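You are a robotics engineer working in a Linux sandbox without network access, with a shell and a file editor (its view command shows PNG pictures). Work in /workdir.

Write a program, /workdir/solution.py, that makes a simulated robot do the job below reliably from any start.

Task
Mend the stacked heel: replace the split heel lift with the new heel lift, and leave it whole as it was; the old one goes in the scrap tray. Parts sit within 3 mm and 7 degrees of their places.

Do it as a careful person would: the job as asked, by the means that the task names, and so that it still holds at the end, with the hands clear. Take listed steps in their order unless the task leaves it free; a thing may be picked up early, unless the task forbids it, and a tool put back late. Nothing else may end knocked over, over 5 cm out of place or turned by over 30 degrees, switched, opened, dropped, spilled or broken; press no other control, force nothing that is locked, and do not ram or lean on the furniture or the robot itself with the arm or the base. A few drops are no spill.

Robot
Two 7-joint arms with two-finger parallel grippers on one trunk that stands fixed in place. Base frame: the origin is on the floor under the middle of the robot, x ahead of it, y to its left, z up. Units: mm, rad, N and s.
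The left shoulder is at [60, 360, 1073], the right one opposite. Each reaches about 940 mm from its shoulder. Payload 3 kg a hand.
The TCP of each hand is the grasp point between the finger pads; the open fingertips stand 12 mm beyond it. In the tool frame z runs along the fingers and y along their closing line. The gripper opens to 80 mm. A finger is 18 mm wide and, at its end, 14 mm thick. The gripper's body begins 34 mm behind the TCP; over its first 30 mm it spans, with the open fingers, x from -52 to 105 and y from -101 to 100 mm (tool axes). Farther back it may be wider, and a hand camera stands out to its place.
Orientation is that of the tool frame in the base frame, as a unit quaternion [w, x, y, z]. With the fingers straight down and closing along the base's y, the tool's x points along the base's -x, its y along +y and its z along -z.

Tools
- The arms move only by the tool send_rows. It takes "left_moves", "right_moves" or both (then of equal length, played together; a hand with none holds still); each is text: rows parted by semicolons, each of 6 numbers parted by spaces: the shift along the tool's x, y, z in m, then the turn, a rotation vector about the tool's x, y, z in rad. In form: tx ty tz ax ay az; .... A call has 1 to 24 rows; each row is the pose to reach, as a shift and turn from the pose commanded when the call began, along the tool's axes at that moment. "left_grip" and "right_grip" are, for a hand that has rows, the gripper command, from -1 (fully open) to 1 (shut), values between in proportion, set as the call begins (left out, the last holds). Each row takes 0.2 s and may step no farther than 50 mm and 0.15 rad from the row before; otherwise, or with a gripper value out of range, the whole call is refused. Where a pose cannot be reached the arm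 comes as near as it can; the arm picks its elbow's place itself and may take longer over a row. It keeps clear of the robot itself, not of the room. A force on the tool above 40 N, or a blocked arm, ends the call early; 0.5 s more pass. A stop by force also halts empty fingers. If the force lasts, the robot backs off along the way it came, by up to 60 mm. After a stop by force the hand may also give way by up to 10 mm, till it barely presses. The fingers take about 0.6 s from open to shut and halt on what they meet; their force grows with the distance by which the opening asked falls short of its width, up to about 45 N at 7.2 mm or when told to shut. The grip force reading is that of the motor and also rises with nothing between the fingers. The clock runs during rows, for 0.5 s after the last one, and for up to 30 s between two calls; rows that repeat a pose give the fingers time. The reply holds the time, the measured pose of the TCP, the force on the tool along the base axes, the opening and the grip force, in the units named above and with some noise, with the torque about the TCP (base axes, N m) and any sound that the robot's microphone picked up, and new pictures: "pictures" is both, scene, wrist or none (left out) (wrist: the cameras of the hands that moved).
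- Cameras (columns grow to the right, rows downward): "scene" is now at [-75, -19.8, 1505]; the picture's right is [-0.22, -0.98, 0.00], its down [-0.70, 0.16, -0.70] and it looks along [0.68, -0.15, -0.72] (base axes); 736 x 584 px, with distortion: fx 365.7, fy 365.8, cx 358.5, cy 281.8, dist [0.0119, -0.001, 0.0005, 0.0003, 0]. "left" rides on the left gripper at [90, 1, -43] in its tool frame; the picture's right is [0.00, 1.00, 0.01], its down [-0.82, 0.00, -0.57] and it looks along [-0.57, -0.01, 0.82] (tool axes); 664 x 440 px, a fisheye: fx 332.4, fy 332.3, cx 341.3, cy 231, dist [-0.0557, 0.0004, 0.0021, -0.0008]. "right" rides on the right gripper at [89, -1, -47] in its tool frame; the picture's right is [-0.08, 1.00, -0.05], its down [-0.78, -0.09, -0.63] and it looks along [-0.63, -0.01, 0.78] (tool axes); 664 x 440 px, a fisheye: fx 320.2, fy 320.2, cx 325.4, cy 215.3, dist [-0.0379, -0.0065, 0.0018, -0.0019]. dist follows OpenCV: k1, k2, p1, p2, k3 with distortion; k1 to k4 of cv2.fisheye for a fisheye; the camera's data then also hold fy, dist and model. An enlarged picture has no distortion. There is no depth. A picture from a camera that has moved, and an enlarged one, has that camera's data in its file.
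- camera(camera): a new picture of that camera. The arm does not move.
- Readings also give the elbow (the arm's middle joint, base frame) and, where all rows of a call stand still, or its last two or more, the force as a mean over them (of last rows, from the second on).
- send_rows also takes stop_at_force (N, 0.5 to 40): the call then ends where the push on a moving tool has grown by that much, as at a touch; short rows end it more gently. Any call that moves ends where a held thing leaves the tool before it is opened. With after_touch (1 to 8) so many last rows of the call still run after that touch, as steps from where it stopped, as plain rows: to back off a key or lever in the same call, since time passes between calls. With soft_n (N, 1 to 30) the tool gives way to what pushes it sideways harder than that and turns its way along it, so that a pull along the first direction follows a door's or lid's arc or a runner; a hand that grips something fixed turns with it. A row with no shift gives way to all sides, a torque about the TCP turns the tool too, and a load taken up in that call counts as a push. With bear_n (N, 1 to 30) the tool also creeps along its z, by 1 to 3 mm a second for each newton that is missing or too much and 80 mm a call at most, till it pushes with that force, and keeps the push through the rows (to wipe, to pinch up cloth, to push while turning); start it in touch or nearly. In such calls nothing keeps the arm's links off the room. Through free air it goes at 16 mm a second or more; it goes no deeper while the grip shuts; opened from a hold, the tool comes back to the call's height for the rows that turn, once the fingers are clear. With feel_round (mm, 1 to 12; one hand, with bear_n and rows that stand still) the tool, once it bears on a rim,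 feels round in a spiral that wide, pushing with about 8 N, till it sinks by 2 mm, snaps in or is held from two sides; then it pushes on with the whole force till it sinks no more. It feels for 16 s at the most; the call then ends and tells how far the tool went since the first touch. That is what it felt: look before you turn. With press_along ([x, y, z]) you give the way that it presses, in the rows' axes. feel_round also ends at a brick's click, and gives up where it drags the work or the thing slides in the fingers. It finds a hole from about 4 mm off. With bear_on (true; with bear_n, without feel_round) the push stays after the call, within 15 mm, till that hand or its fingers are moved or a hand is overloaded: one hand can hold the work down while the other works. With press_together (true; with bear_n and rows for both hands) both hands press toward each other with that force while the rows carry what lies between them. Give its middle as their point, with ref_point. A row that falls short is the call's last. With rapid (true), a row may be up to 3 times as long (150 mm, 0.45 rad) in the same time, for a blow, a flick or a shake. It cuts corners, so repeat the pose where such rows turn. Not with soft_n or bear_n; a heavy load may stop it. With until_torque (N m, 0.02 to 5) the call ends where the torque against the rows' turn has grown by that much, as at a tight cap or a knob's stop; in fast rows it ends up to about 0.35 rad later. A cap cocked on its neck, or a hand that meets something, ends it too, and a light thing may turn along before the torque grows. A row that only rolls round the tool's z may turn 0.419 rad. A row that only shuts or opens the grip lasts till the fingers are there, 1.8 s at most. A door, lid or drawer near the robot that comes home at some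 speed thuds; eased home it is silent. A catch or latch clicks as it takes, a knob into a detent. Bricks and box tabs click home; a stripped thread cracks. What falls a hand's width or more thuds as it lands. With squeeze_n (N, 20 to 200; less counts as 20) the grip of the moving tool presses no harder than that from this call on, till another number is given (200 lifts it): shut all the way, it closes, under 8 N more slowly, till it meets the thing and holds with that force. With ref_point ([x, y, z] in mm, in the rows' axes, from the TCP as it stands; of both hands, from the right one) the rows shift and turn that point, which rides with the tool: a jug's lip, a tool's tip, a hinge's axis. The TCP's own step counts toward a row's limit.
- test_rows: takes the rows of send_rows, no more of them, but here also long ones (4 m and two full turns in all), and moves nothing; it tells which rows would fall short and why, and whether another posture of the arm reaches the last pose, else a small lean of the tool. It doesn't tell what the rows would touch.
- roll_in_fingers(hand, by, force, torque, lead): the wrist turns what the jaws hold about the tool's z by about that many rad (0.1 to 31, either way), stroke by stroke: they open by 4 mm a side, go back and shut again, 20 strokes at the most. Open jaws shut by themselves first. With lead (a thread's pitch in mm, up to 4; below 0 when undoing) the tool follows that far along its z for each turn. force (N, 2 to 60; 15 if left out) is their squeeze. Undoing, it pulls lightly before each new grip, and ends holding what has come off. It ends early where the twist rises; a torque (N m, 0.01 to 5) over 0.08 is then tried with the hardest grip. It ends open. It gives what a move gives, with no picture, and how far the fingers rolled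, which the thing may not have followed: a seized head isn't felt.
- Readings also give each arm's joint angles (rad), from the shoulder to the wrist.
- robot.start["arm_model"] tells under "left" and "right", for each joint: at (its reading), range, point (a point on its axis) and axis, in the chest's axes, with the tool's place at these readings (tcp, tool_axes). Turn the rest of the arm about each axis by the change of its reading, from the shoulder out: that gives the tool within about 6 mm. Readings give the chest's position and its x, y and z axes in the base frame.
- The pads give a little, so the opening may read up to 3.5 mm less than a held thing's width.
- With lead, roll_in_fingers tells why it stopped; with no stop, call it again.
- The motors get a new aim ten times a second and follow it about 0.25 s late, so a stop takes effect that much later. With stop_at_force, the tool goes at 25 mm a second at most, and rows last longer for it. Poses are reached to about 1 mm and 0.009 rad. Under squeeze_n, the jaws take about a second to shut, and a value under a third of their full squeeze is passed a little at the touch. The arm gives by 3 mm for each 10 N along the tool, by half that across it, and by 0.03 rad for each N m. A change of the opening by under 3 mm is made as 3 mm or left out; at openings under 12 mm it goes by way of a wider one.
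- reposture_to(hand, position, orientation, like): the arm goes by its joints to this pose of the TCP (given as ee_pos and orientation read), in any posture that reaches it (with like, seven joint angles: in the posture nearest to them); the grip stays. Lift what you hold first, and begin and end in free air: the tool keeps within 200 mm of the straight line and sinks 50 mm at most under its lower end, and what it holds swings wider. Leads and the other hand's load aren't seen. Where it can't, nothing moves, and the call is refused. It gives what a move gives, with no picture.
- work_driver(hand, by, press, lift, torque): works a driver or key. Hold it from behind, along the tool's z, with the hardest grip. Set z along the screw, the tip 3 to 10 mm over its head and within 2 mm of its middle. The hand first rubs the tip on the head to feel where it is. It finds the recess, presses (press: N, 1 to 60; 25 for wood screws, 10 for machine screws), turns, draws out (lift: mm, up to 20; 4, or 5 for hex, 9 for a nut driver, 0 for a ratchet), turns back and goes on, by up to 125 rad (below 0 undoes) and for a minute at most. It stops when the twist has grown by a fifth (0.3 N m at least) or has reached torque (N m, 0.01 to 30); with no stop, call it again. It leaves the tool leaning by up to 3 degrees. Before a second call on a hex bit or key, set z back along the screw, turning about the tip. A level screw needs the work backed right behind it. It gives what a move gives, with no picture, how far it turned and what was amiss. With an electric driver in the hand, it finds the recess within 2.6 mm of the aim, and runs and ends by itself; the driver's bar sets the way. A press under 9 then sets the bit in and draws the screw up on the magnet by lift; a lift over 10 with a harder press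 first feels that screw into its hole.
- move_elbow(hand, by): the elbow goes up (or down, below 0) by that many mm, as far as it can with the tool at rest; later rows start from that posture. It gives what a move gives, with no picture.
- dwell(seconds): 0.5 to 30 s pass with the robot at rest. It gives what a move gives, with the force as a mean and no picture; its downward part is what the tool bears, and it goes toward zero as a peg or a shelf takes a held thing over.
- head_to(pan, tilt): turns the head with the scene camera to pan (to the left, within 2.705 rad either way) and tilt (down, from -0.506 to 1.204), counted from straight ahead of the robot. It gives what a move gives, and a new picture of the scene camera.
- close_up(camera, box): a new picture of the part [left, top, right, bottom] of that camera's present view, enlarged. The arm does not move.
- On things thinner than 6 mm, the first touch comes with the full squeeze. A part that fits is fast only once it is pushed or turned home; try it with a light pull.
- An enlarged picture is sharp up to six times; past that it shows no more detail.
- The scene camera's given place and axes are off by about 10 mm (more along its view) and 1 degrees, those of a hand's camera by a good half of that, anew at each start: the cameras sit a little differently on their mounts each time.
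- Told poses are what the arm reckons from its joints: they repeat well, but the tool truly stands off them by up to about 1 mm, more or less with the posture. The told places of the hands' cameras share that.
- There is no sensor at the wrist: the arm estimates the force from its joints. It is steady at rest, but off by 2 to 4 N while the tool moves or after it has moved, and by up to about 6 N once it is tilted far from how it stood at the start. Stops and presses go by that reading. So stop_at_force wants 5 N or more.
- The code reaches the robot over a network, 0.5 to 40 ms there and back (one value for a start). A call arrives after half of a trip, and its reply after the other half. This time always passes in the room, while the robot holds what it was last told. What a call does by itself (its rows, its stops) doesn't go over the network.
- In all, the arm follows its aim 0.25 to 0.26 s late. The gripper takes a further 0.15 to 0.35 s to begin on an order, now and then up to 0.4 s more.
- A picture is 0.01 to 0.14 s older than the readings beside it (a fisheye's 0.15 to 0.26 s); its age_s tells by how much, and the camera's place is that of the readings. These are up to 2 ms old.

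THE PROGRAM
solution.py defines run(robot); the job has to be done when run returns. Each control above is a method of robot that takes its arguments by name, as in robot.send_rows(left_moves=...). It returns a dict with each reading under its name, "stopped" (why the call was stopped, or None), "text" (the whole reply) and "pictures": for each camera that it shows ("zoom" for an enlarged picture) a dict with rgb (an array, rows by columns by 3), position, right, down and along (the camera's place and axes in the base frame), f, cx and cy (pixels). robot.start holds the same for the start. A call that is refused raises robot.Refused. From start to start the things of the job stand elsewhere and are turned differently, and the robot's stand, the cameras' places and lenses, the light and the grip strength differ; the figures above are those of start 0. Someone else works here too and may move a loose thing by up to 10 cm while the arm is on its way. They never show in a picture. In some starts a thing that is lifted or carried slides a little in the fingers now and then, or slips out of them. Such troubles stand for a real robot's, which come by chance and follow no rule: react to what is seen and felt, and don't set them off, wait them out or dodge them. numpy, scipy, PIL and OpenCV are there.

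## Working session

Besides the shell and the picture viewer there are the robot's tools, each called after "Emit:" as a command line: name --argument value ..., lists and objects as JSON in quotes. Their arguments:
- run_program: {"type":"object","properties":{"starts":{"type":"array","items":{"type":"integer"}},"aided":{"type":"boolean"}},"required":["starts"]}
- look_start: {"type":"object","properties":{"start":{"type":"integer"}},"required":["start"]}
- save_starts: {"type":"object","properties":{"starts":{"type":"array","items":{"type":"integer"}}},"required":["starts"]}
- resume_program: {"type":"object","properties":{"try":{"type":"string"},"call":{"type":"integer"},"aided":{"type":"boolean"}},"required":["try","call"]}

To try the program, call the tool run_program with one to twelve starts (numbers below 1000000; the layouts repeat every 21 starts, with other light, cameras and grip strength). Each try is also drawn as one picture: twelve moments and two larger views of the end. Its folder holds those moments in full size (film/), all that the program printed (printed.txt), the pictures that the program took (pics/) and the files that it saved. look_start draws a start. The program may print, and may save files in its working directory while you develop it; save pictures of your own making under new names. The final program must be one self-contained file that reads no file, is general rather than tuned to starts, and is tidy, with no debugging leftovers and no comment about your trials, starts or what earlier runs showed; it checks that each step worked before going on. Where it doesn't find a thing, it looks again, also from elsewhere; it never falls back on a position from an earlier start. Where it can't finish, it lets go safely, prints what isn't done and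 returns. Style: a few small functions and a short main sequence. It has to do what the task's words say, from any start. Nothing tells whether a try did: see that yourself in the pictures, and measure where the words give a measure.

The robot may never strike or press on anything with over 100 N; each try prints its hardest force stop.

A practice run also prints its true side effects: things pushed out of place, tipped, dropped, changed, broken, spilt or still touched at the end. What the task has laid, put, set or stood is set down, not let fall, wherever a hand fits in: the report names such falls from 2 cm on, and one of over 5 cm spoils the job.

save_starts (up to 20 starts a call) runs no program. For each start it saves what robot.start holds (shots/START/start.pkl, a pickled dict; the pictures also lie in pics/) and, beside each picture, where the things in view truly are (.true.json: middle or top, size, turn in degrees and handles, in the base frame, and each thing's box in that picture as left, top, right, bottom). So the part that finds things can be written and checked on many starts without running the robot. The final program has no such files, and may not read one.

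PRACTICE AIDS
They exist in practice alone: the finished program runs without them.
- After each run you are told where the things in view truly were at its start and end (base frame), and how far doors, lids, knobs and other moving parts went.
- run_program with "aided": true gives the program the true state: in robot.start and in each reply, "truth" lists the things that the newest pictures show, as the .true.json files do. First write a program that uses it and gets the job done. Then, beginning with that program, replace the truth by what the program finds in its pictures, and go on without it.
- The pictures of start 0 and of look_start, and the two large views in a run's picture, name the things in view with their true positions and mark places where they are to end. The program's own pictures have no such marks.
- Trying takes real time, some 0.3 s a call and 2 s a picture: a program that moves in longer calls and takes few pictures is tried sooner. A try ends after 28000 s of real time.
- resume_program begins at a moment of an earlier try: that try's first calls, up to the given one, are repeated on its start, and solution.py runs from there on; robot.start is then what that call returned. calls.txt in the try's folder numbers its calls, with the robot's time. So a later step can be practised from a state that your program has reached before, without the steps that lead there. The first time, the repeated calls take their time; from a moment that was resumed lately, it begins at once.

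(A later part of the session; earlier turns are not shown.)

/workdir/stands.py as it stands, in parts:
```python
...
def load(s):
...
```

```bash
cd /workdir && grep -v "^#   fits\|# tray\|# cands" runs/048_start2025/log.txt | sed -n '12,48p' | cut -c1-215; python3 final.py; cp solution.py keep_final_d.py
```

```text
# again lift 3 0.74 [300.2 -528.2 709.6 | -3.3 0.1 179.8] 0.39 0.3
# right 333.6 [305.5 -528.4 739.1 | -3.3 8.7 -0.2] -> [305.0 -527.9 738.8 | -3.3 9.0 -0.0] [2.0, -1.1, 0.0] 62.9 0.2  []
# again lift 3 0.88 [300.2 -528.1 709.7 | -3.3 0.1 179.8] 0.38 0.3
# right 336.5 [303.3 -528.2 724.4 | -3.3 8.7 -0.2] -> [304.2 -527.9 724.8 | -3.4 8.7 -0.4] [0.6, -1.8, 1.0] 62.9 0.0  []
# right 338.2 [304.2 -527.9 724.8 | -3.4 8.7 -0.4] -> [304.2 -527.9 724.8 | -3.4 8.7 -0.4] [0.7, -1.9, 0.9] 52.0 37.1  []
# right 339.9 [304.2 -527.9 742.8 | -3.4 8.7 -0.4] -> [303.5 -527.7 742.9 | -3.4 8.7 -0.4] [0.5, 0.9, -2.0] 52.0 36.6  []
# cost 70.9 of 499 the left hand reaches no free spot on the bench
# right 343.1 [303.5 -527.7 925.3 | -3.4 8.7 -0.4] -> [303.1 -528.7 925.3 | -3.4 8.7 -0.4] [1.3, -0.3, 0.6] 52.0 36.3  []
# right 345.6 [570.0 -418.0 965.3 | 45.0 0.0 0.0] -> [570.5 -417.0 965.7 | 45.0 -0.1 -0.0] [0.6, 0.6, -1.5] 52.0 36.4  []
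# right 349.0 [620.0 -220.0 965.3 | 0.0 -45.0 90.0] -> [619.4 -221.2 965.7 | -0.0 -45.3 90.3] [0.9, -2.6, -2.1] 52.0 36.8  []
# in hand lift 3 0.84 [4.2 -0.2 -15.0 | 0.1 -8.4 179.6] was [3.9 -0.3 -15.1 | 0.0 -8.6 179.8]
# left 352.8 [570.0 -22.0 965.3 | -45.0 0.0 0.0] -> [570.5 -21.9 965.1 | -44.8 0.1 -0.0] [0.8, -0.3, -0.8] 80.1 0.0  []
# left 355.7 [599.4 -70.2 969.5 | -2.2 3.3 -43.5] -> [599.0 -70.3 969.6 | -2.2 3.2 -43.6] [1.7, 0.0, -2.0] 80.1 0.1  []
# left 358.6 [625.8 -114.5 973.6 | 0.9 44.6 -80.9] -> [626.3 -114.4 974.1 | 0.7 44.6 -81.0] [2.7, 0.9, -2.6] 80.1 0.0  []
# left 359.8 [620.1 -173.9 966.8 | 0.9 44.6 -80.9] -> [620.1 -174.2 966.4 | 0.6 44.5 -81.0] [2.8, 1.1, -2.6] 80.1 0.2  []
# left 362.1 [617.2 -203.5 963.5 | 0.9 44.6 -80.9] -> [617.1 -203.4 963.6 | 0.7 44.5 -81.0] [2.0, 1.4, -2.1] 80.1 0.1  []
# left 363.8 [617.1 -203.4 963.6 | 0.7 44.5 -81.0] -> [617.3 -203.3 963.8 | 1.0 44.5 -81.1] [3.2, 0.9, -2.2] 53.8 36.9  []
# right 365.5 [619.4 -221.2 965.7 | -0.0 -45.3 90.3] -> [619.5 -221.1 965.7 | 0.1 -45.2 90.0] [1.6, -2.9, -3.4] 80.1 0.0  []
# right 367.6 [619.6 -311.1 965.7 | 0.1 -45.2 90.0] -> [619.5 -311.2 965.9 | 0.1 -45.2 90.0] [1.5, -3.4, -2.3] 80.1 0.0  []
# right 370.9 [570.0 -418.0 965.3 | 45.0 0.0 0.0] -> [570.7 -417.7 964.7 | 44.8 -0.2 0.4] [0.5, 0.2, -1.0] 80.1 0.2  []
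# right 372.2 [570.7 -417.7 1022.8 | 44.8 -0.2 0.4] -> [570.2 -417.5 1023.2 | 44.8 -0.2 0.5] [1.7, 1.7, 0.4] 80.1 0.0  []
# right 379.7 [422.8 -432.2 1102.8 | -11.3 0.0 0.0] -> [422.9 -431.8 1102.5 | -10.9 -0.0 -0.5] [0.8, 1.5, -1.7] 80.1 0.0  []
# left 383.2 [618.7 -212.2 968.7 | -21.1 -24.7 -40.8] -> [618.2 -212.5 968.9 | -21.3 -24.4 -40.4] [2.0, -0.1, -2.5] 53.8 37.0  []
# left 386.6 [620.0 -220.0 973.0 | -92.8 -14.0 14.5] -> [620.4 -220.0 971.9 | -92.5 -13.9 14.4] [0.9, 0.8, -0.7] 53.8 36.9  []
# cost 68.9 of 490 the left hand reaches no free spot on the bench
# carry [55, 55, 55, 55, 55, 55, 55, 55, 55, 55]
# left 391.1 [613.6 -227.3 765.3 | -131.2 -1.8 19.8] -> [614.7 -227.7 766.1 | -131.5 -2.2 20.0] [1.0, -0.6, -0.9] 53.8 36.9  []
# left 394.4 [597.4 -244.6 765.3 | 134.1 19.9 0.6] -> [597.0 -244.9 764.9 | 134.2 20.0 0.3] [0.3, 0.3, -1.1] 53.8 36.3  []
# left 395.3 [597.4 -244.6 765.2 | 134.1 19.9 0.6] -> [597.7 -244.3 765.5 | 133.8 20.0 0.2] [0.0, 0.0, -1.7] 53.8 36.5  []
# left 397.0 [597.4 -244.6 742.2 | 134.1 19.9 0.6] -> [597.0 -245.2 742.2 | 134.4 19.9 0.9] [1.5, 0.6, -0.4] 53.8 36.5  []
# left 399.7 [597.4 -244.6 728.7 | 134.1 19.9 0.6] -> [597.5 -245.1 732.4 | 133.9 19.8 0.1] [2.1, -0.5, 5.4] 53.8 37.0  []
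# left 401.0 [597.5 -245.1 733.9 | 133.9 19.8 0.1] -> [597.6 -244.8 733.5 | 134.1 19.8 0.6] [1.0, -0.2, -2.1] 69.7 0.2  []
# left 402.7 [597.6 -244.8 798.5 | 134.1 19.8 0.6] -> [597.5 -244.8 798.6 | 134.1 19.8 0.6] [1.4, 0.1, -0.4] 69.7 0.1  []
# left 405.2 [597.5 -244.8 1022.8 | 134.1 19.8 0.6] -> [596.3 -244.1 1023.0 | 134.1 19.8 0.6] [-0.1, 0.1, -1.4] 69.7 0.0  []
# left 420.2 [507.1 103.7 1064.0 | -104.4 -5.3 8.0] -> [507.1 103.5 1064.3 | -104.5 -5.3 8.5] [0.8, -1.0, -0.5] 69.7 0.1  []
# left 434.5 [422.8 432.2 1102.8 | 11.3 0.0 0.0] -> [422.3 431.7 1103.3 | 11.3 0.1 0.0] [0.9, -1.8, -0.6] 69.7 0.2  []
# right 437.2 [597.0 -195.9 985.3 | 17.0 20.1 0.0] -> [598.0 -195.7 985.3 | 16.8 20.0 0.3] [1.3, 0.7, -1.3] 80.1 0.1  []
unused: ['__init__', 'run']
undefined: []
long: []
1450 lines
```

View /workdir/runs/048_start2025/film.png

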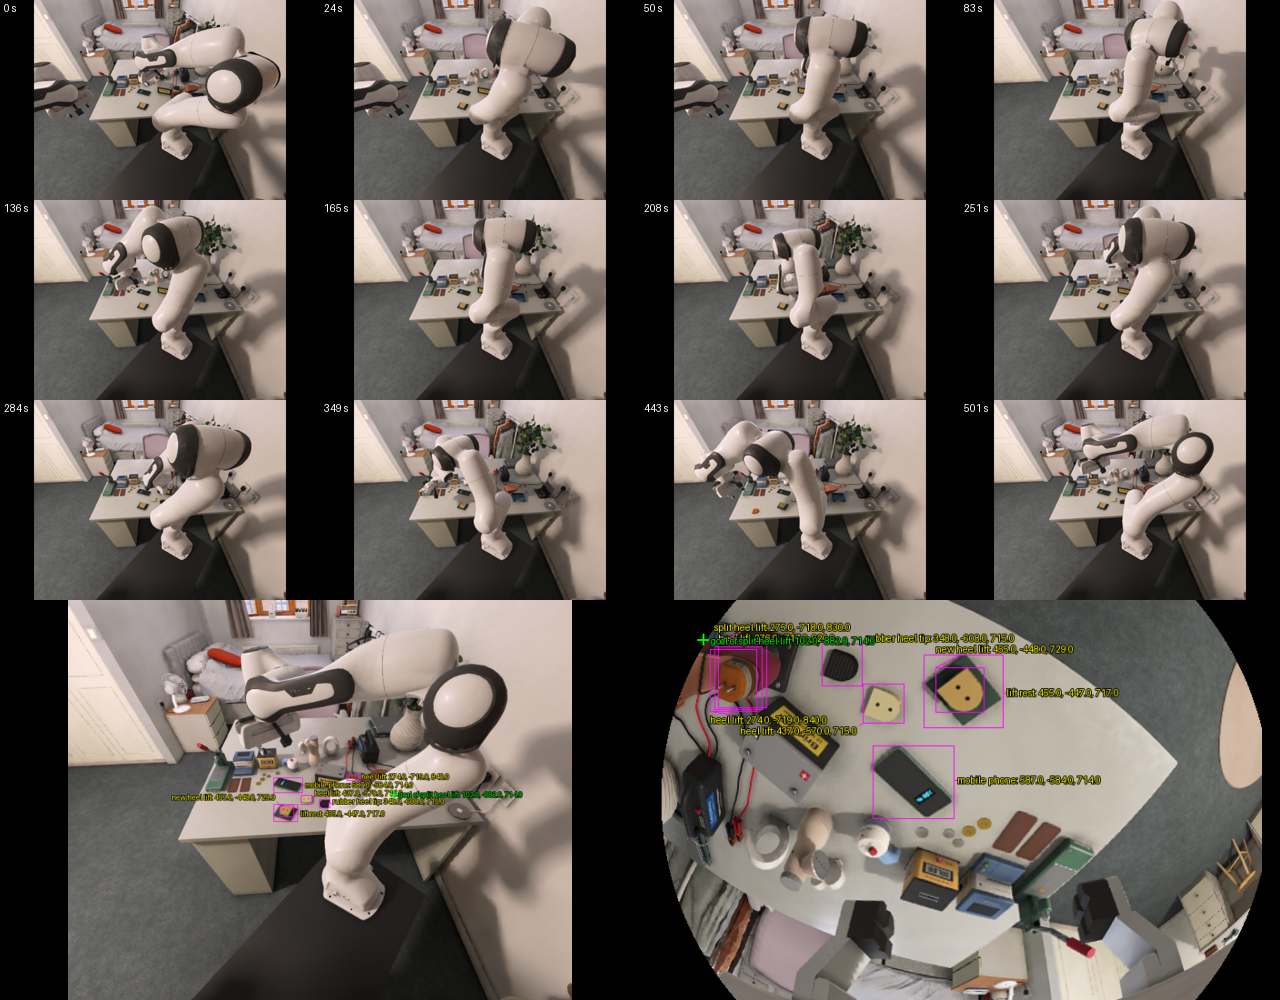

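Emit:
run_program --starts '[2033,2034,2035,2036,2037,2038,2039,2040,2041,2042,2043,2044]'

```text
start 2033: the program ran to its end; ended at 583 s after 244 calls; force stops 0; side effects: none; picture: runs/049_start2033/film.png
truly, at the start (base frame, mm): heel lift middle [776.0, -305.0, 836.0], turned -85.0 degrees; new heel lift middle [640.0, 68.0, 745.0], turned -124.0 degrees; heel lift middle [776.0, -307.0, 856.0], turned -85.0 degrees; heel lift middle [776.0, -308.0, 866.0], turned -85.0 degrees; rubber heel tip middle [776.0, -309.0, 876.0], turned -85.0 degrees; split heel lift middle [776.0, -306.0, 846.0], turned -85.0 degrees; heel scrap top [802.0, -638.0, 730.0], turned -96.0 degrees; lift rest middle [650.0, 68.0, 733.0], turned -114.0 degrees
truly, at the end (base frame, mm): heel lift middle [776.0, -305.0, 836.0], turned -85.0 degrees; new heel lift middle [776.0, -306.0, 846.0], turned -85.0 degrees; heel lift middle [776.0, -307.0, 856.0], turned -85.0 degrees; heel lift middle [777.0, -308.0, 866.0], turned -85.0 degrees; rubber heel tip middle [776.0, -309.0, 876.0], turned -85.0 degrees; split heel lift middle [782.0, -648.0, 735.0], turned 176.0 degrees; heel scrap top [802.0, -638.0, 730.0], turned -96.0 degrees
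truly, parts that move: battery charger switch slides from 0 (shut) to 14 (open) mm: 0 at the start, 0 to 0 on the way, 0 at the end; bobble remover power slides from 0 (shut) to 14 (open) mm: -0 at the start, -0 to -0 on the way, -0 at the end; cell charger lid turns from 0 (shut) to 105 (open) degrees: 92.7 at the start, 92.7 to 92.7 on the way, 92.7 at the end; cordless clothes steamer power slides from 0 (shut) to 14 (open) mm: 0 at the start, 0 to 0 on the way, 0 at the end
Trying again: the right hand did not arrive (stopped in row 9 (right hand): the held thing left the tool; the commanded pose is now the measured one)
Trying again: the right hand did not arrive (stopped in row 6 (right hand): the held thing left the tool; the commanded pose is now the measured one)
The heel is mended.

start 2034: the program ran to its end; ended at 534 s after 234 calls; force stops 0; side effects: none; picture: runs/049_start2034/film.png
truly, at the start (base frame, mm): heel lift middle [674.0, -335.0, 823.0], turned -95.0 degrees; new heel lift middle [707.0, -35.0, 732.0], turned -119.0 degrees; heel lift middle [674.0, -337.0, 843.0], turned -95.0 degrees; heel lift middle [674.0, -338.0, 852.0], turned -95.0 degrees; rubber heel tip middle [674.0, -339.0, 863.0], turned -95.0 degrees; split heel lift middle [674.0, -336.0, 833.0], turned -95.0 degrees; heel scrap top [608.0, -590.0, 717.0], turned -112.0 degrees; scrap tray middle [608.0, -590.0, 726.0], turned -112.0 degrees; lift rest middle [707.0, -35.0, 720.0], turned -119.0 degrees
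truly, at the end (base frame, mm): heel lift middle [674.0, -335.0, 823.0], turned -95.0 degrees; new heel lift middle [674.0, -337.0, 833.0], turned -95.0 degrees; heel lift middle [674.0, -338.0, 843.0], turned -95.0 degrees; heel lift middle [674.0, -339.0, 852.0], turned -95.0 degrees; rubber heel tip middle [674.0, -339.0, 863.0], turned -94.0 degrees; split heel lift middle [591.0, -597.0, 722.0], turned 9.0 degrees; heel scrap top [608.0, -590.0, 717.0], turned -112.0 degrees
truly, parts that move: battery charger switch slides from 0 (shut) to 14 (open) mm: 0 at the start, 0 to 0 on the way, 0 at the end; bobble remover power slides from 0 (shut) to 14 (open) mm: -0 at the start, -0 to -0 on the way, -0 at the end; cell charger lid turns from 0 (shut) to 105 (open) degrees: 93.5 at the start, 93.5 to 93.5 on the way, 93.5 at the end
The heel is mended.

start 2035: the program ran to its end; ended at 515 s after 223 calls; force stops 0; side effects: none; picture: runs/049_start2035/film.png
truly, at the start (base frame, mm): heel lift middle [751.0, -226.0, 833.0], turned -89.0 degrees; new heel lift middle [703.0, -574.0, 742.0], turned 24.0 degrees; heel lift middle [751.0, -228.0, 853.0], turned -89.0 degrees; heel lift middle [751.0, -229.0, 863.0], turned -89.0 degrees; rubber heel tip middle [751.0, -230.0, 873.0], turned -89.0 degrees; split heel lift middle [751.0, -227.0, 843.0], turned -89.0 degrees; heel scrap top [696.0, 22.0, 727.0], turned -84.0 degrees
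truly, at the end (base frame, mm): heel lift middle [751.0, -226.0, 833.0], turned -88.0 degrees; new heel lift middle [751.0, -227.0, 843.0], turned -89.0 degrees; heel lift middle [751.0, -229.0, 853.0], turned -89.0 degrees; heel lift middle [751.0, -230.0, 863.0], turned -88.0 degrees; rubber heel tip middle [751.0, -230.0, 873.0], turned -88.0 degrees; split heel lift middle [687.0, 22.0, 732.0], turned -24.0 degrees; heel scrap top [696.0, 22.0, 727.0], turned -84.0 degrees
truly, parts that move: battery charger switch slides from 0 (shut) to 14 (open) mm: 0 at the start, 0 to 0 on the way, 0 at the end; cell charger lid turns from 0 (shut) to 105 (open) degrees: 96.2 at the start, 96.2 to 96.2 on the way, 96.2 at the end; bobble remover power slides from 0 (shut) to 14 (open) mm: -0 at the start, -0 to -0 on the way, -0 at the end
Trying again: the right hand did not arrive (stopped in row 6 (right hand): the held thing left the tool; the commanded pose is now the measured one)
The heel is mended.

start 2036: the program ran to its end; ended at 494 s after 212 calls; force stops 0; side effects: none; picture: runs/049_start2036/film.png
truly, at the start (base frame, mm): heel lift middle [693.0, 340.0, 827.0], turned -46.0 degrees; new heel lift middle [475.0, 580.0, 736.0], turned -33.0 degrees; heel lift middle [694.0, 339.0, 847.0], turned -46.0 degrees; heel lift middle [695.0, 338.0, 857.0], turned -46.0 degrees; rubber heel tip middle [696.0, 337.0, 867.0], turned -46.0 degrees; split heel lift middle [694.0, 339.0, 837.0], turned -46.0 degrees; heel scrap top [806.0, 98.0, 721.0], turned -36.0 degrees; lift rest middle [474.0, 581.0, 724.0], turned -33.0 degrees; scrap tray middle [806.0, 98.0, 730.0], turned -36.0 degrees
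truly, at the end (base frame, mm): heel lift middle [693.0, 340.0, 827.0], turned -46.0 degrees; new heel lift middle [693.0, 339.0, 837.0], turned -46.0 degrees; heel lift middle [695.0, 339.0, 847.0], turned -46.0 degrees; heel lift middle [695.0, 338.0, 857.0], turned -46.0 degrees; rubber heel tip middle [696.0, 337.0, 867.0], turned -46.0 degrees; split heel lift middle [803.0, 99.0, 726.0], turned -157.0 degrees; heel scrap top [806.0, 98.0, 721.0], turned -36.0 degrees; lift rest middle [474.0, 581.0, 724.0], turned -33.0 degrees
truly, parts that move: battery charger switch slides from 0 (shut) to 14 (open) mm: 0 at the start, 0 to 0 on the way, 0 at the end; bobble remover power slides from 0 (shut) to 14 (open) mm: -0 at the start, -0 to -0 on the way, -0 at the end; punch lever turns from 0 (shut) to 35 (open) degrees: -0 at the start, -0 to -0 on the way, -0 at the end; cell charger lid turns from 0 (shut) to 105 (open) degrees: 94.7 at the start, 94.7 to 94.7 on the way, 94.7 at the end
The heel is mended.

start 2037: the program ran to its end; ended at 1001 s after 421 calls; force stops 0; side effects: none; picture: runs/049_start2037/film.png
truly, at the start (base frame, mm): heel lift middle [723.0, -245.0, 838.0], turned -90.0 degrees; new heel lift middle [635.0, -494.0, 747.0], turned 154.0 degrees; heel lift middle [723.0, -247.0, 858.0], turned -90.0 degrees; heel lift middle [723.0, -248.0, 868.0], turned -90.0 degrees; rubber heel tip middle [723.0, -249.0, 878.0], turned -90.0 degrees; split heel lift middle [723.0, -246.0, 848.0], turned -90.0 degrees; heel scrap top [657.0, -7.0, 732.0], turned -113.0 degrees; scrap tray middle [657.0, -7.0, 741.0], turned -113.0 degrees; mobile phone middle [805.0, 69.0, 732.0], turned -5.0 degrees;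 scooter battery middle [839.0, -130.0, 779.0], turned -83.0 degrees; bobble remover power middle [960.0, 78.0, 804.0], slid to 0.0 (shut 0.0, open 14.0)
truly, at the end (base frame, mm): heel lift middle [723.0, -245.0, 838.0], turned -90.0 degrees; new heel lift middle [723.0, -246.0, 848.0], turned -90.0 degrees; heel lift middle [722.0, -247.0, 858.0], turned -90.0 degrees; heel lift middle [678.0, 155.0, 733.0], turned -87.0 degrees; rubber heel tip middle [710.0, -599.0, 733.0], turned -45.0 degrees; split heel lift middle [649.0, -8.0, 737.0], turned -22.0 degrees; heel scrap top [657.0, -7.0, 732.0], turned -113.0 degrees; scrap tray middle [657.0, -7.0, 741.0], turned -113.0 degrees; mobile phone middle [805.0, 69.0, 732.0], turned -5.0 degrees; coin middle [860.0, 240.0, 729.0], turned -55.0 degrees; leather tab middle [861.0, 298.0, 729.0], turned -87.0 degrees; punch lever middle [922.0, 450.0, 925.0], turned to -0.0 degrees (shut 0.0, open 35.0); leather tab middle [860.0, 360.0, 729.0], turned -90.0 degrees; coin middle [914.0, 230.0, 729.0], turned -32.0 degrees; bobble remover power middle [960.0, 78.0, 804.0], slid to 0.0 (shut 0.0, open 14.0); coin middle [927.0, 140.0, 729.0], turned -72.0 degrees
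truly, parts that move: bobble remover power slides from 0 (shut) to 14 (open) mm: 0 at the start, 0 to 0 on the way, 0 at the end; battery charger switch slides from 0 (shut) to 14 (open) mm: 0 at the start, 0 to 0 on the way, 0 at the end; cell charger lid turns from 0 (shut) to 105 (open) degrees: 105 at the start, 105 to 105 on the way, 105 at the end; punch lever turns from 0 (shut) to 35 (open) degrees: -0 at the start, -0 to -0 on the way, -0 at the end; label printer print button slides from 0 (shut) to 3 (open) mm: -0 at the start, -0 to -0 on the way, -0 at the end
Trying again: the right hand did not arrive (stopped in row 5 (right hand): the held thing left the tool; the commanded pose is now the measured one)
Trying again: the right hand did not arrive (stopped in row 9 (right hand): the held thing left the tool; the commanded pose is now the measured one)
Trying again: the right hand did not arrive (stopped in row 7 (right hand): the held thing left the tool; the commanded pose is now the measured one)
Trying again: the views of the left camera do not agree
Trying again: the views of the left camera do not agree
Trying again: the views of the left camera do not agree
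Trying again: the left camera had too few good views to be calibrated
Trying again: the left camera had too few good views to be calibrated
Trying again: the left camera had too few good views to be calibrated
Trying again: the views of the left camera do not agree
Trying again: the views of the left camera do not agree
Trying again: the left camera had too few good views to be calibrated
Trying again: the views of the left camera do not agree
Trying again: the views of the left camera do not agree
Trying again: the views of the left camera do not agree
Trying again: the left hand did not arrive (out of reach)
The heel is not mended: could not stack the lift 4

start 2038: the program ran to its end; ended at 499 s after 214 calls; force stops 0; side effects: none; picture: runs/049_start2038/film.png
truly, at the start (base frame, mm): heel lift middle [712.0, -259.0, 822.0], turned -88.0 degrees; new heel lift middle [693.0, -74.0, 731.0], turned 144.0 degrees; heel lift middle [712.0, -261.0, 842.0], turned -88.0 degrees; heel lift middle [712.0, -262.0, 852.0], turned -88.0 degrees; rubber heel tip middle [712.0, -263.0, 862.0], turned -88.0 degrees; split heel lift middle [712.0, -260.0, 832.0], turned -88.0 degrees; heel scrap top [691.0, -571.0, 716.0], turned -91.0 degrees
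truly, at the end (base frame, mm): heel lift middle [712.0, -259.0, 822.0], turned -88.0 degrees; new heel lift middle [713.0, -260.0, 832.0], turned -87.0 degrees; heel lift middle [713.0, -261.0, 842.0], turned -88.0 degrees; heel lift middle [712.0, -263.0, 852.0], turned -88.0 degrees; rubber heel tip middle [712.0, -263.0, 862.0], turned -89.0 degrees; split heel lift middle [686.0, -584.0, 721.0], turned 44.0 degrees; heel scrap top [691.0, -571.0, 716.0], turned -91.0 degrees
truly, parts that move: battery charger switch slides from 0 (shut) to 14 (open) mm: 0 at the start, 0 to 0 on the way, 0 at the end; cell charger lid turns from 0 (shut) to 105 (open) degrees: 92.8 at the start, 92.8 to 92.8 on the way, 92.8 at the end
The heel is mended.

start 2039: the program ran to its end; ended at 683 s after 274 calls; force stops 0; side effects: cell tipped; cell was pushed out of place; picture: runs/049_start2039/film.png
truly, at the start (base frame, mm): heel lift middle [716.0, -337.0, 840.0], turned -93.0 degrees; new heel lift middle [640.0, -563.0, 749.0], turned 75.0 degrees; heel lift middle [716.0, -339.0, 860.0], turned -93.0 degrees; heel lift middle [716.0, -340.0, 870.0], turned -93.0 degrees; rubber heel tip middle [716.0, -341.0, 880.0], turned -93.0 degrees; split heel lift middle [716.0, -338.0, 850.0], turned -93.0 degrees; heel scrap top [666.0, -104.0, 734.0], turned 124.0 degrees; scrap tray middle [666.0, -104.0, 743.0], turned 124.0 degrees; lift rest middle [639.0, -563.0, 737.0], turned 75.0 degrees
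truly, at the end (base frame, mm): heel lift middle [716.0, -337.0, 840.0], turned -93.0 degrees; new heel lift middle [716.0, -338.0, 850.0], turned -93.0 degrees; heel lift middle [716.0, -340.0, 860.0], turned -93.0 degrees; heel lift middle [716.0, -341.0, 870.0], turned -93.0 degrees; rubber heel tip middle [716.0, -341.0, 880.0], turned -93.0 degrees; split heel lift middle [661.0, -107.0, 739.0], turned 3.0 degrees; heel scrap top [666.0, -104.0, 734.0], turned 124.0 degrees; lift rest middle [639.0, -563.0, 737.0], turned 75.0 degrees
truly, parts that move: cell charger lid turns from 0 (shut) to 105 (open) degrees: 101.6 at the start, 101.6 to 101.6 on the way, 101.6 at the end; cordless clothes steamer power slides from 0 (shut) to 14 (open) mm: 0 at the start, 0 to 0 on the way, 0 at the end; bobble remover power slides from 0 (shut) to 14 (open) mm: -0 at the start, -0 to -0 on the way, -0 at the end; counting money box clear button slides from 0 (shut) to 3 (open) mm: -0 at the start, -0 to -0 on the way, -0 at the end
Trying again: the right hand did not arrive (stopped in row 15 (right hand): the held thing left the tool; the commanded pose is now the measured one)
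Trying again: the right hand did not arrive (stopped in row 4 (right hand): the held thing left the tool; the commanded pose is now the measured one)
Trying again: the right hand did not arrive (stopped in row 6 (right hand): the held thing left the tool; the commanded pose is now the measured one)
Trying again: the right hand did not arrive (stopped in row 13 (right hand): the held thing left the tool; the commanded pose is now the measured one)
The heel is mended.

start 2040: the program ran to its end; ended at 544 s after 235 calls; force stops 0; side effects: none; picture: runs/049_start2040/film.png
truly, at the start (base frame, mm): heel lift middle [737.0, -279.0, 837.0], turned -92.0 degrees; new heel lift middle [701.0, 49.0, 746.0], turned -172.0 degrees; heel lift middle [737.0, -281.0, 856.0], turned -92.0 degrees; heel lift middle [737.0, -282.0, 866.0], turned -92.0 degrees; rubber heel tip middle [737.0, -283.0, 877.0], turned -92.0 degrees; split heel lift middle [737.0, -280.0, 846.0], turned -92.0 degrees; heel scrap top [623.0, -607.0, 730.0], turned -76.0 degrees; lift rest middle [709.0, 65.0, 734.0], turned -113.0 degrees
truly, at the end (base frame, mm): heel lift middle [737.0, -279.0, 837.0], turned -92.0 degrees; new heel lift middle [737.0, -280.0, 846.0], turned -92.0 degrees; heel lift middle [737.0, -281.0, 856.0], turned -92.0 degrees; heel lift middle [737.0, -282.0, 866.0], turned -92.0 degrees; rubber heel tip middle [737.0, -283.0, 877.0], turned -92.0 degrees; split heel lift middle [625.0, -607.0, 735.0], turned 14.0 degrees; heel scrap top [623.0, -607.0, 730.0], turned -76.0 degrees
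truly, parts that move: battery charger switch slides from 0 (shut) to 14 (open) mm: 0 at the start, 0 to 0 on the way, 0 at the end; bobble remover power slides from 0 (shut) to 14 (open) mm: -0 at the start, -0 to -0 on the way, -0 at the end; cell charger lid turns from 0 (shut) to 105 (open) degrees: 101.2 at the start, 101.2 to 101.2 on the way, 101.2 at the end
Trying again: the right hand did not arrive (stopped in row 6 (right hand): the held thing left the tool; the commanded pose is now the measured one)
Trying again: the lift 4 does not lie as expected
The heel is mended.

start 2041: the program ran to its end; ended at 524 s after 230 calls; force stops 0; side effects: none; picture: runs/049_start2041/film.png
truly, at the start (base frame, mm): heel lift middle [717.0, -310.0, 833.0], turned -88.0 degrees; new heel lift middle [706.0, -2.0, 742.0], turned -125.0 degrees; heel lift middle [717.0, -312.0, 853.0], turned -88.0 degrees; heel lift middle [717.0, -313.0, 863.0], turned -88.0 degrees; rubber heel tip middle [717.0, -314.0, 873.0], turned -88.0 degrees; split heel lift middle [717.0, -311.0, 843.0], turned -88.0 degrees; heel scrap top [661.0, -611.0, 727.0], turned -88.0 degrees
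truly, at the end (base frame, mm): heel lift middle [717.0, -310.0, 833.0], turned -88.0 degrees; new heel lift middle [717.0, -311.0, 843.0], turned -87.0 degrees; heel lift middle [717.0, -312.0, 853.0], turned -88.0 degrees; heel lift middle [717.0, -313.0, 862.0], turned -88.0 degrees; rubber heel tip middle [717.0, -314.0, 873.0], turned -88.0 degrees; split heel lift middle [660.0, -615.0, 732.0], turned 16.0 degrees; heel scrap top [661.0, -611.0, 727.0], turned -88.0 degrees
truly, parts that move: battery charger switch slides from 0 (shut) to 14 (open) mm: 0 at the start, 0 to 0 on the way, 0 at the end; bobble remover power slides from 0 (shut) to 14 (open) mm: -0 at the start, -0 to -0 on the way, -0 at the end; cell charger lid turns from 0 (shut) to 105 (open) degrees: 101.7 at the start, 101.7 to 101.7 on the way, 101.7 at the end
The heel is mended.

start 2042: the program ran to its end; ended at 493 s after 213 calls; force stops 0; side effects: none; picture: runs/049_start2042/film.png
truly, at the start (base frame, mm): heel lift middle [761.0, -314.0, 837.0], turned -90.0 degrees; new heel lift middle [697.0, 12.0, 746.0], turned 103.0 degrees; heel lift middle [761.0, -316.0, 857.0], turned -90.0 degrees; heel lift middle [761.0, -317.0, 867.0], turned -90.0 degrees; rubber heel tip middle [761.0, -318.0, 877.0], turned -90.0 degrees; split heel lift middle [761.0, -315.0, 847.0], turned -90.0 degrees; heel scrap top [713.0, -589.0, 731.0], turned -72.0 degrees
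truly, at the end (base frame, mm): heel lift middle [761.0, -314.0, 837.0], turned -90.0 degrees; new heel lift middle [761.0, -315.0, 847.0], turned -90.0 degrees; heel lift middle [761.0, -316.0, 857.0], turned -90.0 degrees; heel lift middle [761.0, -317.0, 867.0], turned -90.0 degrees; rubber heel tip middle [761.0, -318.0, 877.0], turned -90.0 degrees; split heel lift middle [713.0, -602.0, 736.0], turned 62.0 degrees; heel scrap top [713.0, -589.0, 731.0], turned -72.0 degrees
truly, parts that move: battery charger switch slides from 0 (shut) to 14 (open) mm: 0 at the start, 0 to 0 on the way, 0 at the end; bobble remover power slides from 0 (shut) to 14 (open) mm: -0 at the start, -0 to -0 on the way, -0 at the end; cell charger lid turns from 0 (shut) to 105 (open) degrees: 97 at the start, 97 to 97 on the way, 97 at the end
The heel is mended.

start 2043: the program ran to its end; ended at 316 s after 124 calls; force stops 0; side effects: none; picture: runs/049_start2043/film.png
truly, at the start (base frame, mm): heel lift middle [781.0, -454.0, 822.0], turned -96.0 degrees; new heel lift middle [807.0, -50.0, 731.0], turned 146.0 degrees; heel lift middle [780.0, -456.0, 842.0], turned -96.0 degrees; heel lift middle [780.0, -457.0, 852.0], turned -96.0 degrees; rubber heel tip middle [780.0, -458.0, 862.0], turned -96.0 degrees; split heel lift middle [780.0, -455.0, 832.0], turned -96.0 degrees; heel scrap top [724.0, -764.0, 716.0], turned -84.0 degrees; lift rest middle [812.0, -54.0, 719.0], turned -91.0 degrees
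truly, at the end (base frame, mm): heel lift middle [781.0, -454.0, 822.0], turned -96.0 degrees; new heel lift middle [807.0, -50.0, 731.0], turned 146.0 degrees; heel lift middle [731.0, -156.0, 717.0], turned -96.0 degrees; heel lift middle [781.0, -233.0, 717.0], turned -96.0 degrees; rubber heel tip middle [755.0, -333.0, 717.0], turned -96.0 degrees; split heel lift middle [718.0, -761.0, 721.0], turned 51.0 degrees; heel scrap top [724.0, -764.0, 716.0], turned -84.0 degrees
truly, parts that move: battery charger switch slides from 0 (shut) to 14 (open) mm: 0 at the start, 0 to 0 on the way, 0 at the end; cell charger lid turns from 0 (shut) to 105 (open) degrees: 94.3 at the start, 94.3 to 94.3 on the way, 94.3 at the end; bobble remover power slides from 0 (shut) to 14 (open) mm: -0 at the start, -0 to -0 on the way, -0 at the end
Trying again: no hand can get at the new lift
Trying again: no hand can get at the new lift
Trying again: no hand can get at the new lift
Trying again: no hand can get at the new lift
Trying again: no hand can get at the new lift
Trying again: no hand can get at the new lift
Trying again: no hand can get at the new lift
Trying again: no hand can get at the new lift
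Trying again: no hand can get at the new lift
Trying again: no hand can get at the new lift
Trying again: no hand can get at the new lift
Trying again: no hand can get at the new lift
Trying again: no hand can get at the new lift
Trying again: no hand can get at the new lift
The heel is not mended: could not stack the new lift

start 2044: the program ran to its end; ended at 509 s after 216 calls; force stops 0; side effects: none; picture: runs/049_start2044/film.png
truly, at the start (base frame, mm): heel lift middle [662.0, -345.0, 820.0], turned -96.0 degrees; new heel lift middle [687.0, 23.0, 729.0], turned -143.0 degrees; heel lift middle [662.0, -347.0, 840.0], turned -96.0 degrees; heel lift middle [662.0, -348.0, 850.0], turned -96.0 degrees; rubber heel tip middle [662.0, -349.0, 860.0], turned -96.0 degrees; split heel lift middle [662.0, -346.0, 830.0], turned -96.0 degrees; heel scrap top [616.0, -579.0, 714.0], turned -74.0 degrees; lift rest middle [688.0, 24.0, 717.0], turned -143.0 degrees
truly, at the end (base frame, mm): heel lift middle [662.0, -345.0, 820.0], turned -96.0 degrees; new heel lift middle [661.0, -346.0, 830.0], turned -96.0 degrees; heel lift middle [662.0, -347.0, 840.0], turned -96.0 degrees; heel lift middle [662.0, -348.0, 850.0], turned -96.0 degrees; rubber heel tip middle [662.0, -349.0, 860.0], turned -96.0 degrees; split heel lift middle [613.0, -593.0, 719.0], turned 62.0 degrees; heel scrap top [616.0, -579.0, 714.0], turned -74.0 degrees
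truly, parts that move: battery charger switch slides from 0 (shut) to 14 (open) mm: 0 at the start, 0 to 0 on the way, 0 at the end; bobble remover power slides from 0 (shut) to 14 (open) mm: -0 at the start, -0 to -0 on the way, -0 at the end; cell charger lid turns from 0 (shut) to 105 (open) degrees: 105 at the start, 105 to 105 on the way, 105 at the end; cordless clothes steamer power slides from 0 (shut) to 14 (open) mm: 0 at the start, 0 to 0 on the way, 0 at the end
The heel is mended.
```

```bash
cd /workdir; cat > lspics.py <<'EOF'
import glob,json,sys
for f in sorted(glob.glob(f'/workdir/runs/{sys.argv[1]}/pics/*.json')):
    n=f.split('/')[-1][:-5]
    if int(sys.argv[2])<=int(n[:3])<=int(sys.argv[3]):
        d=json.load(open(f)); print(n[:5],*[round(x) for x in d['position']],end='; ')
print()
EOF
python3 lspics.py 049_start2037 225 300; python3 lspics.py 049_start2039 36 400; cat stands.py; ls shots | wc -l
```

```text
230_z 715 -162 970; 235_z 617 -551 849; 237_z 616 -552 803; 245_z 716 -163 954; 251_z 716 -163 979; 257_z 544 193 849; 259_z 546 194 804; 268_r 495 43 1077; 269_z 495 43 1077; 274_z 589 184 1056; 276_z 609 257 1027; 278_z 622 82 1017; 280_z 561 116 1098; 282_z 585 189 987; 284_z 633 244 1057; 286_z 696 250 988; 289_z 590 184 1057; 291_z 613 251 1028; 293_z 624 81 1018; 295_z 561 116 1098; 297_z 585 189 987; 299_z 634 244 1057; 
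038_r 532 -2 1147; 040_r 603 -120 1145; 042_r 602 -307 1146; 045_r 592 -543 1145; 047_r 543 -704 1145; 050_r 505 -560 1074; 051_z 505 -560 1074; 065_z 628 -331 997; 068_z 726 -257 992; 071_z 725 -257 949; 082_r 471 -236 1075; 083_z 471 -236 1075; 089_z 562 -201 846; 091_z 564 -199 802; 099_z 626 112 822; 105_z 626 113 852; 109_z 725 -257 981; 112_z 725 -257 937; 119_z 688 -632 820; 124_z 687 -632 853; 130_z 725 -257 970; 132_z 725 -258 926; 139_z 507 -369 821; 145_z 507 -368 852; 150_z 724 -257 961; 152_z 725 -258 917; 160_z 580 -107 825; 165_z 580 -107 857; 169_r 552 -84 1075; 173_z 612 -647 835; 175_z 611 -652 789; 183_z 724 -248 926; 191_z 725 -248 941; 196_z 507 -369 846; 198_z 507 -368 801; 207_r 408 -345 1075; 208_z 409 -345 1075; 213_z 508 -368 846; 215_z 508 -368 802; 222_r 426 -351 1075; 223_z 426 -351 1075; 228_z 507 -369 846; 230_z 508 -368 802; 239_r 477 -315 1075; 240_z 477 -315 1075; 245_z 549 -310 821; 247_z 547 -308 775; 253_z 725 -249 927; 259_z 724 -250 952; 265_z 688 -633 846; 267_z 687 -632 801; 274_z 723 -258 951; 281_z 724 -257 988; 285_z 626 112 847; 287_z 625 113 800; 295_z 725 -258 953; 301_z 725 -260 1005; 311_r 552 -84 1074; 312_z 552 -84 1074; 
import pickle,json,glob,os,sys,numpy as np
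def load(s):
    st=pickle.load(open(f'shots/{s}/start.pkl','rb'))
    T={};seen=''
    for c in ('scene','left','right'):
        j=json.load(open(f'shots/{s}/pics/000_{c}.true.json'))
        j=j if isinstance(j,list) else j.get('things',j)
        for x in j:
            v=[x[k] for k in x if k in('middle','top','centre','center','position','at')]
            y=[x[k] for k in x if 'turn' in k or 'yaw' in k]
            if v: T[x['name']]=(np.array(v[0]),y[0] if y else 0)
            if x['name']=='rubber heel tip': seen+=c[0]
    return st,T,seen
if __name__=='__main__':
  lo=int(sys.argv[1]); n=0
  for s in sorted(int(x) for x in os.listdir('shots')):
    if s<lo: continue
    n+=1; st,T,seen=load(s)
    def p(n): return '%d,%d'%tuple(T[n][0][:2]) if n in T else '-'
    h,y=T.get('rubber heel tip',(np.zeros(3),0))
    if abs(y+90)<15 and h[1]<-100: continue
    c=st['pictures']['scene']['position']
    print(s,'L%d'%(s%21),'pan %.2f'%st['head pan, tilt'][0],'brg %.2f'%np.arctan2(h[1]-c[1],h[0]-c[0]),'heel',p('rubber heel tip'),int(y),seen,'new',p('new heel lift'),'tray',p('heel scrap'),'L',*np.int_(st['left_ee_pos']),'R',*np.int_(st['right_ee_pos']))
  print(n)
142
```

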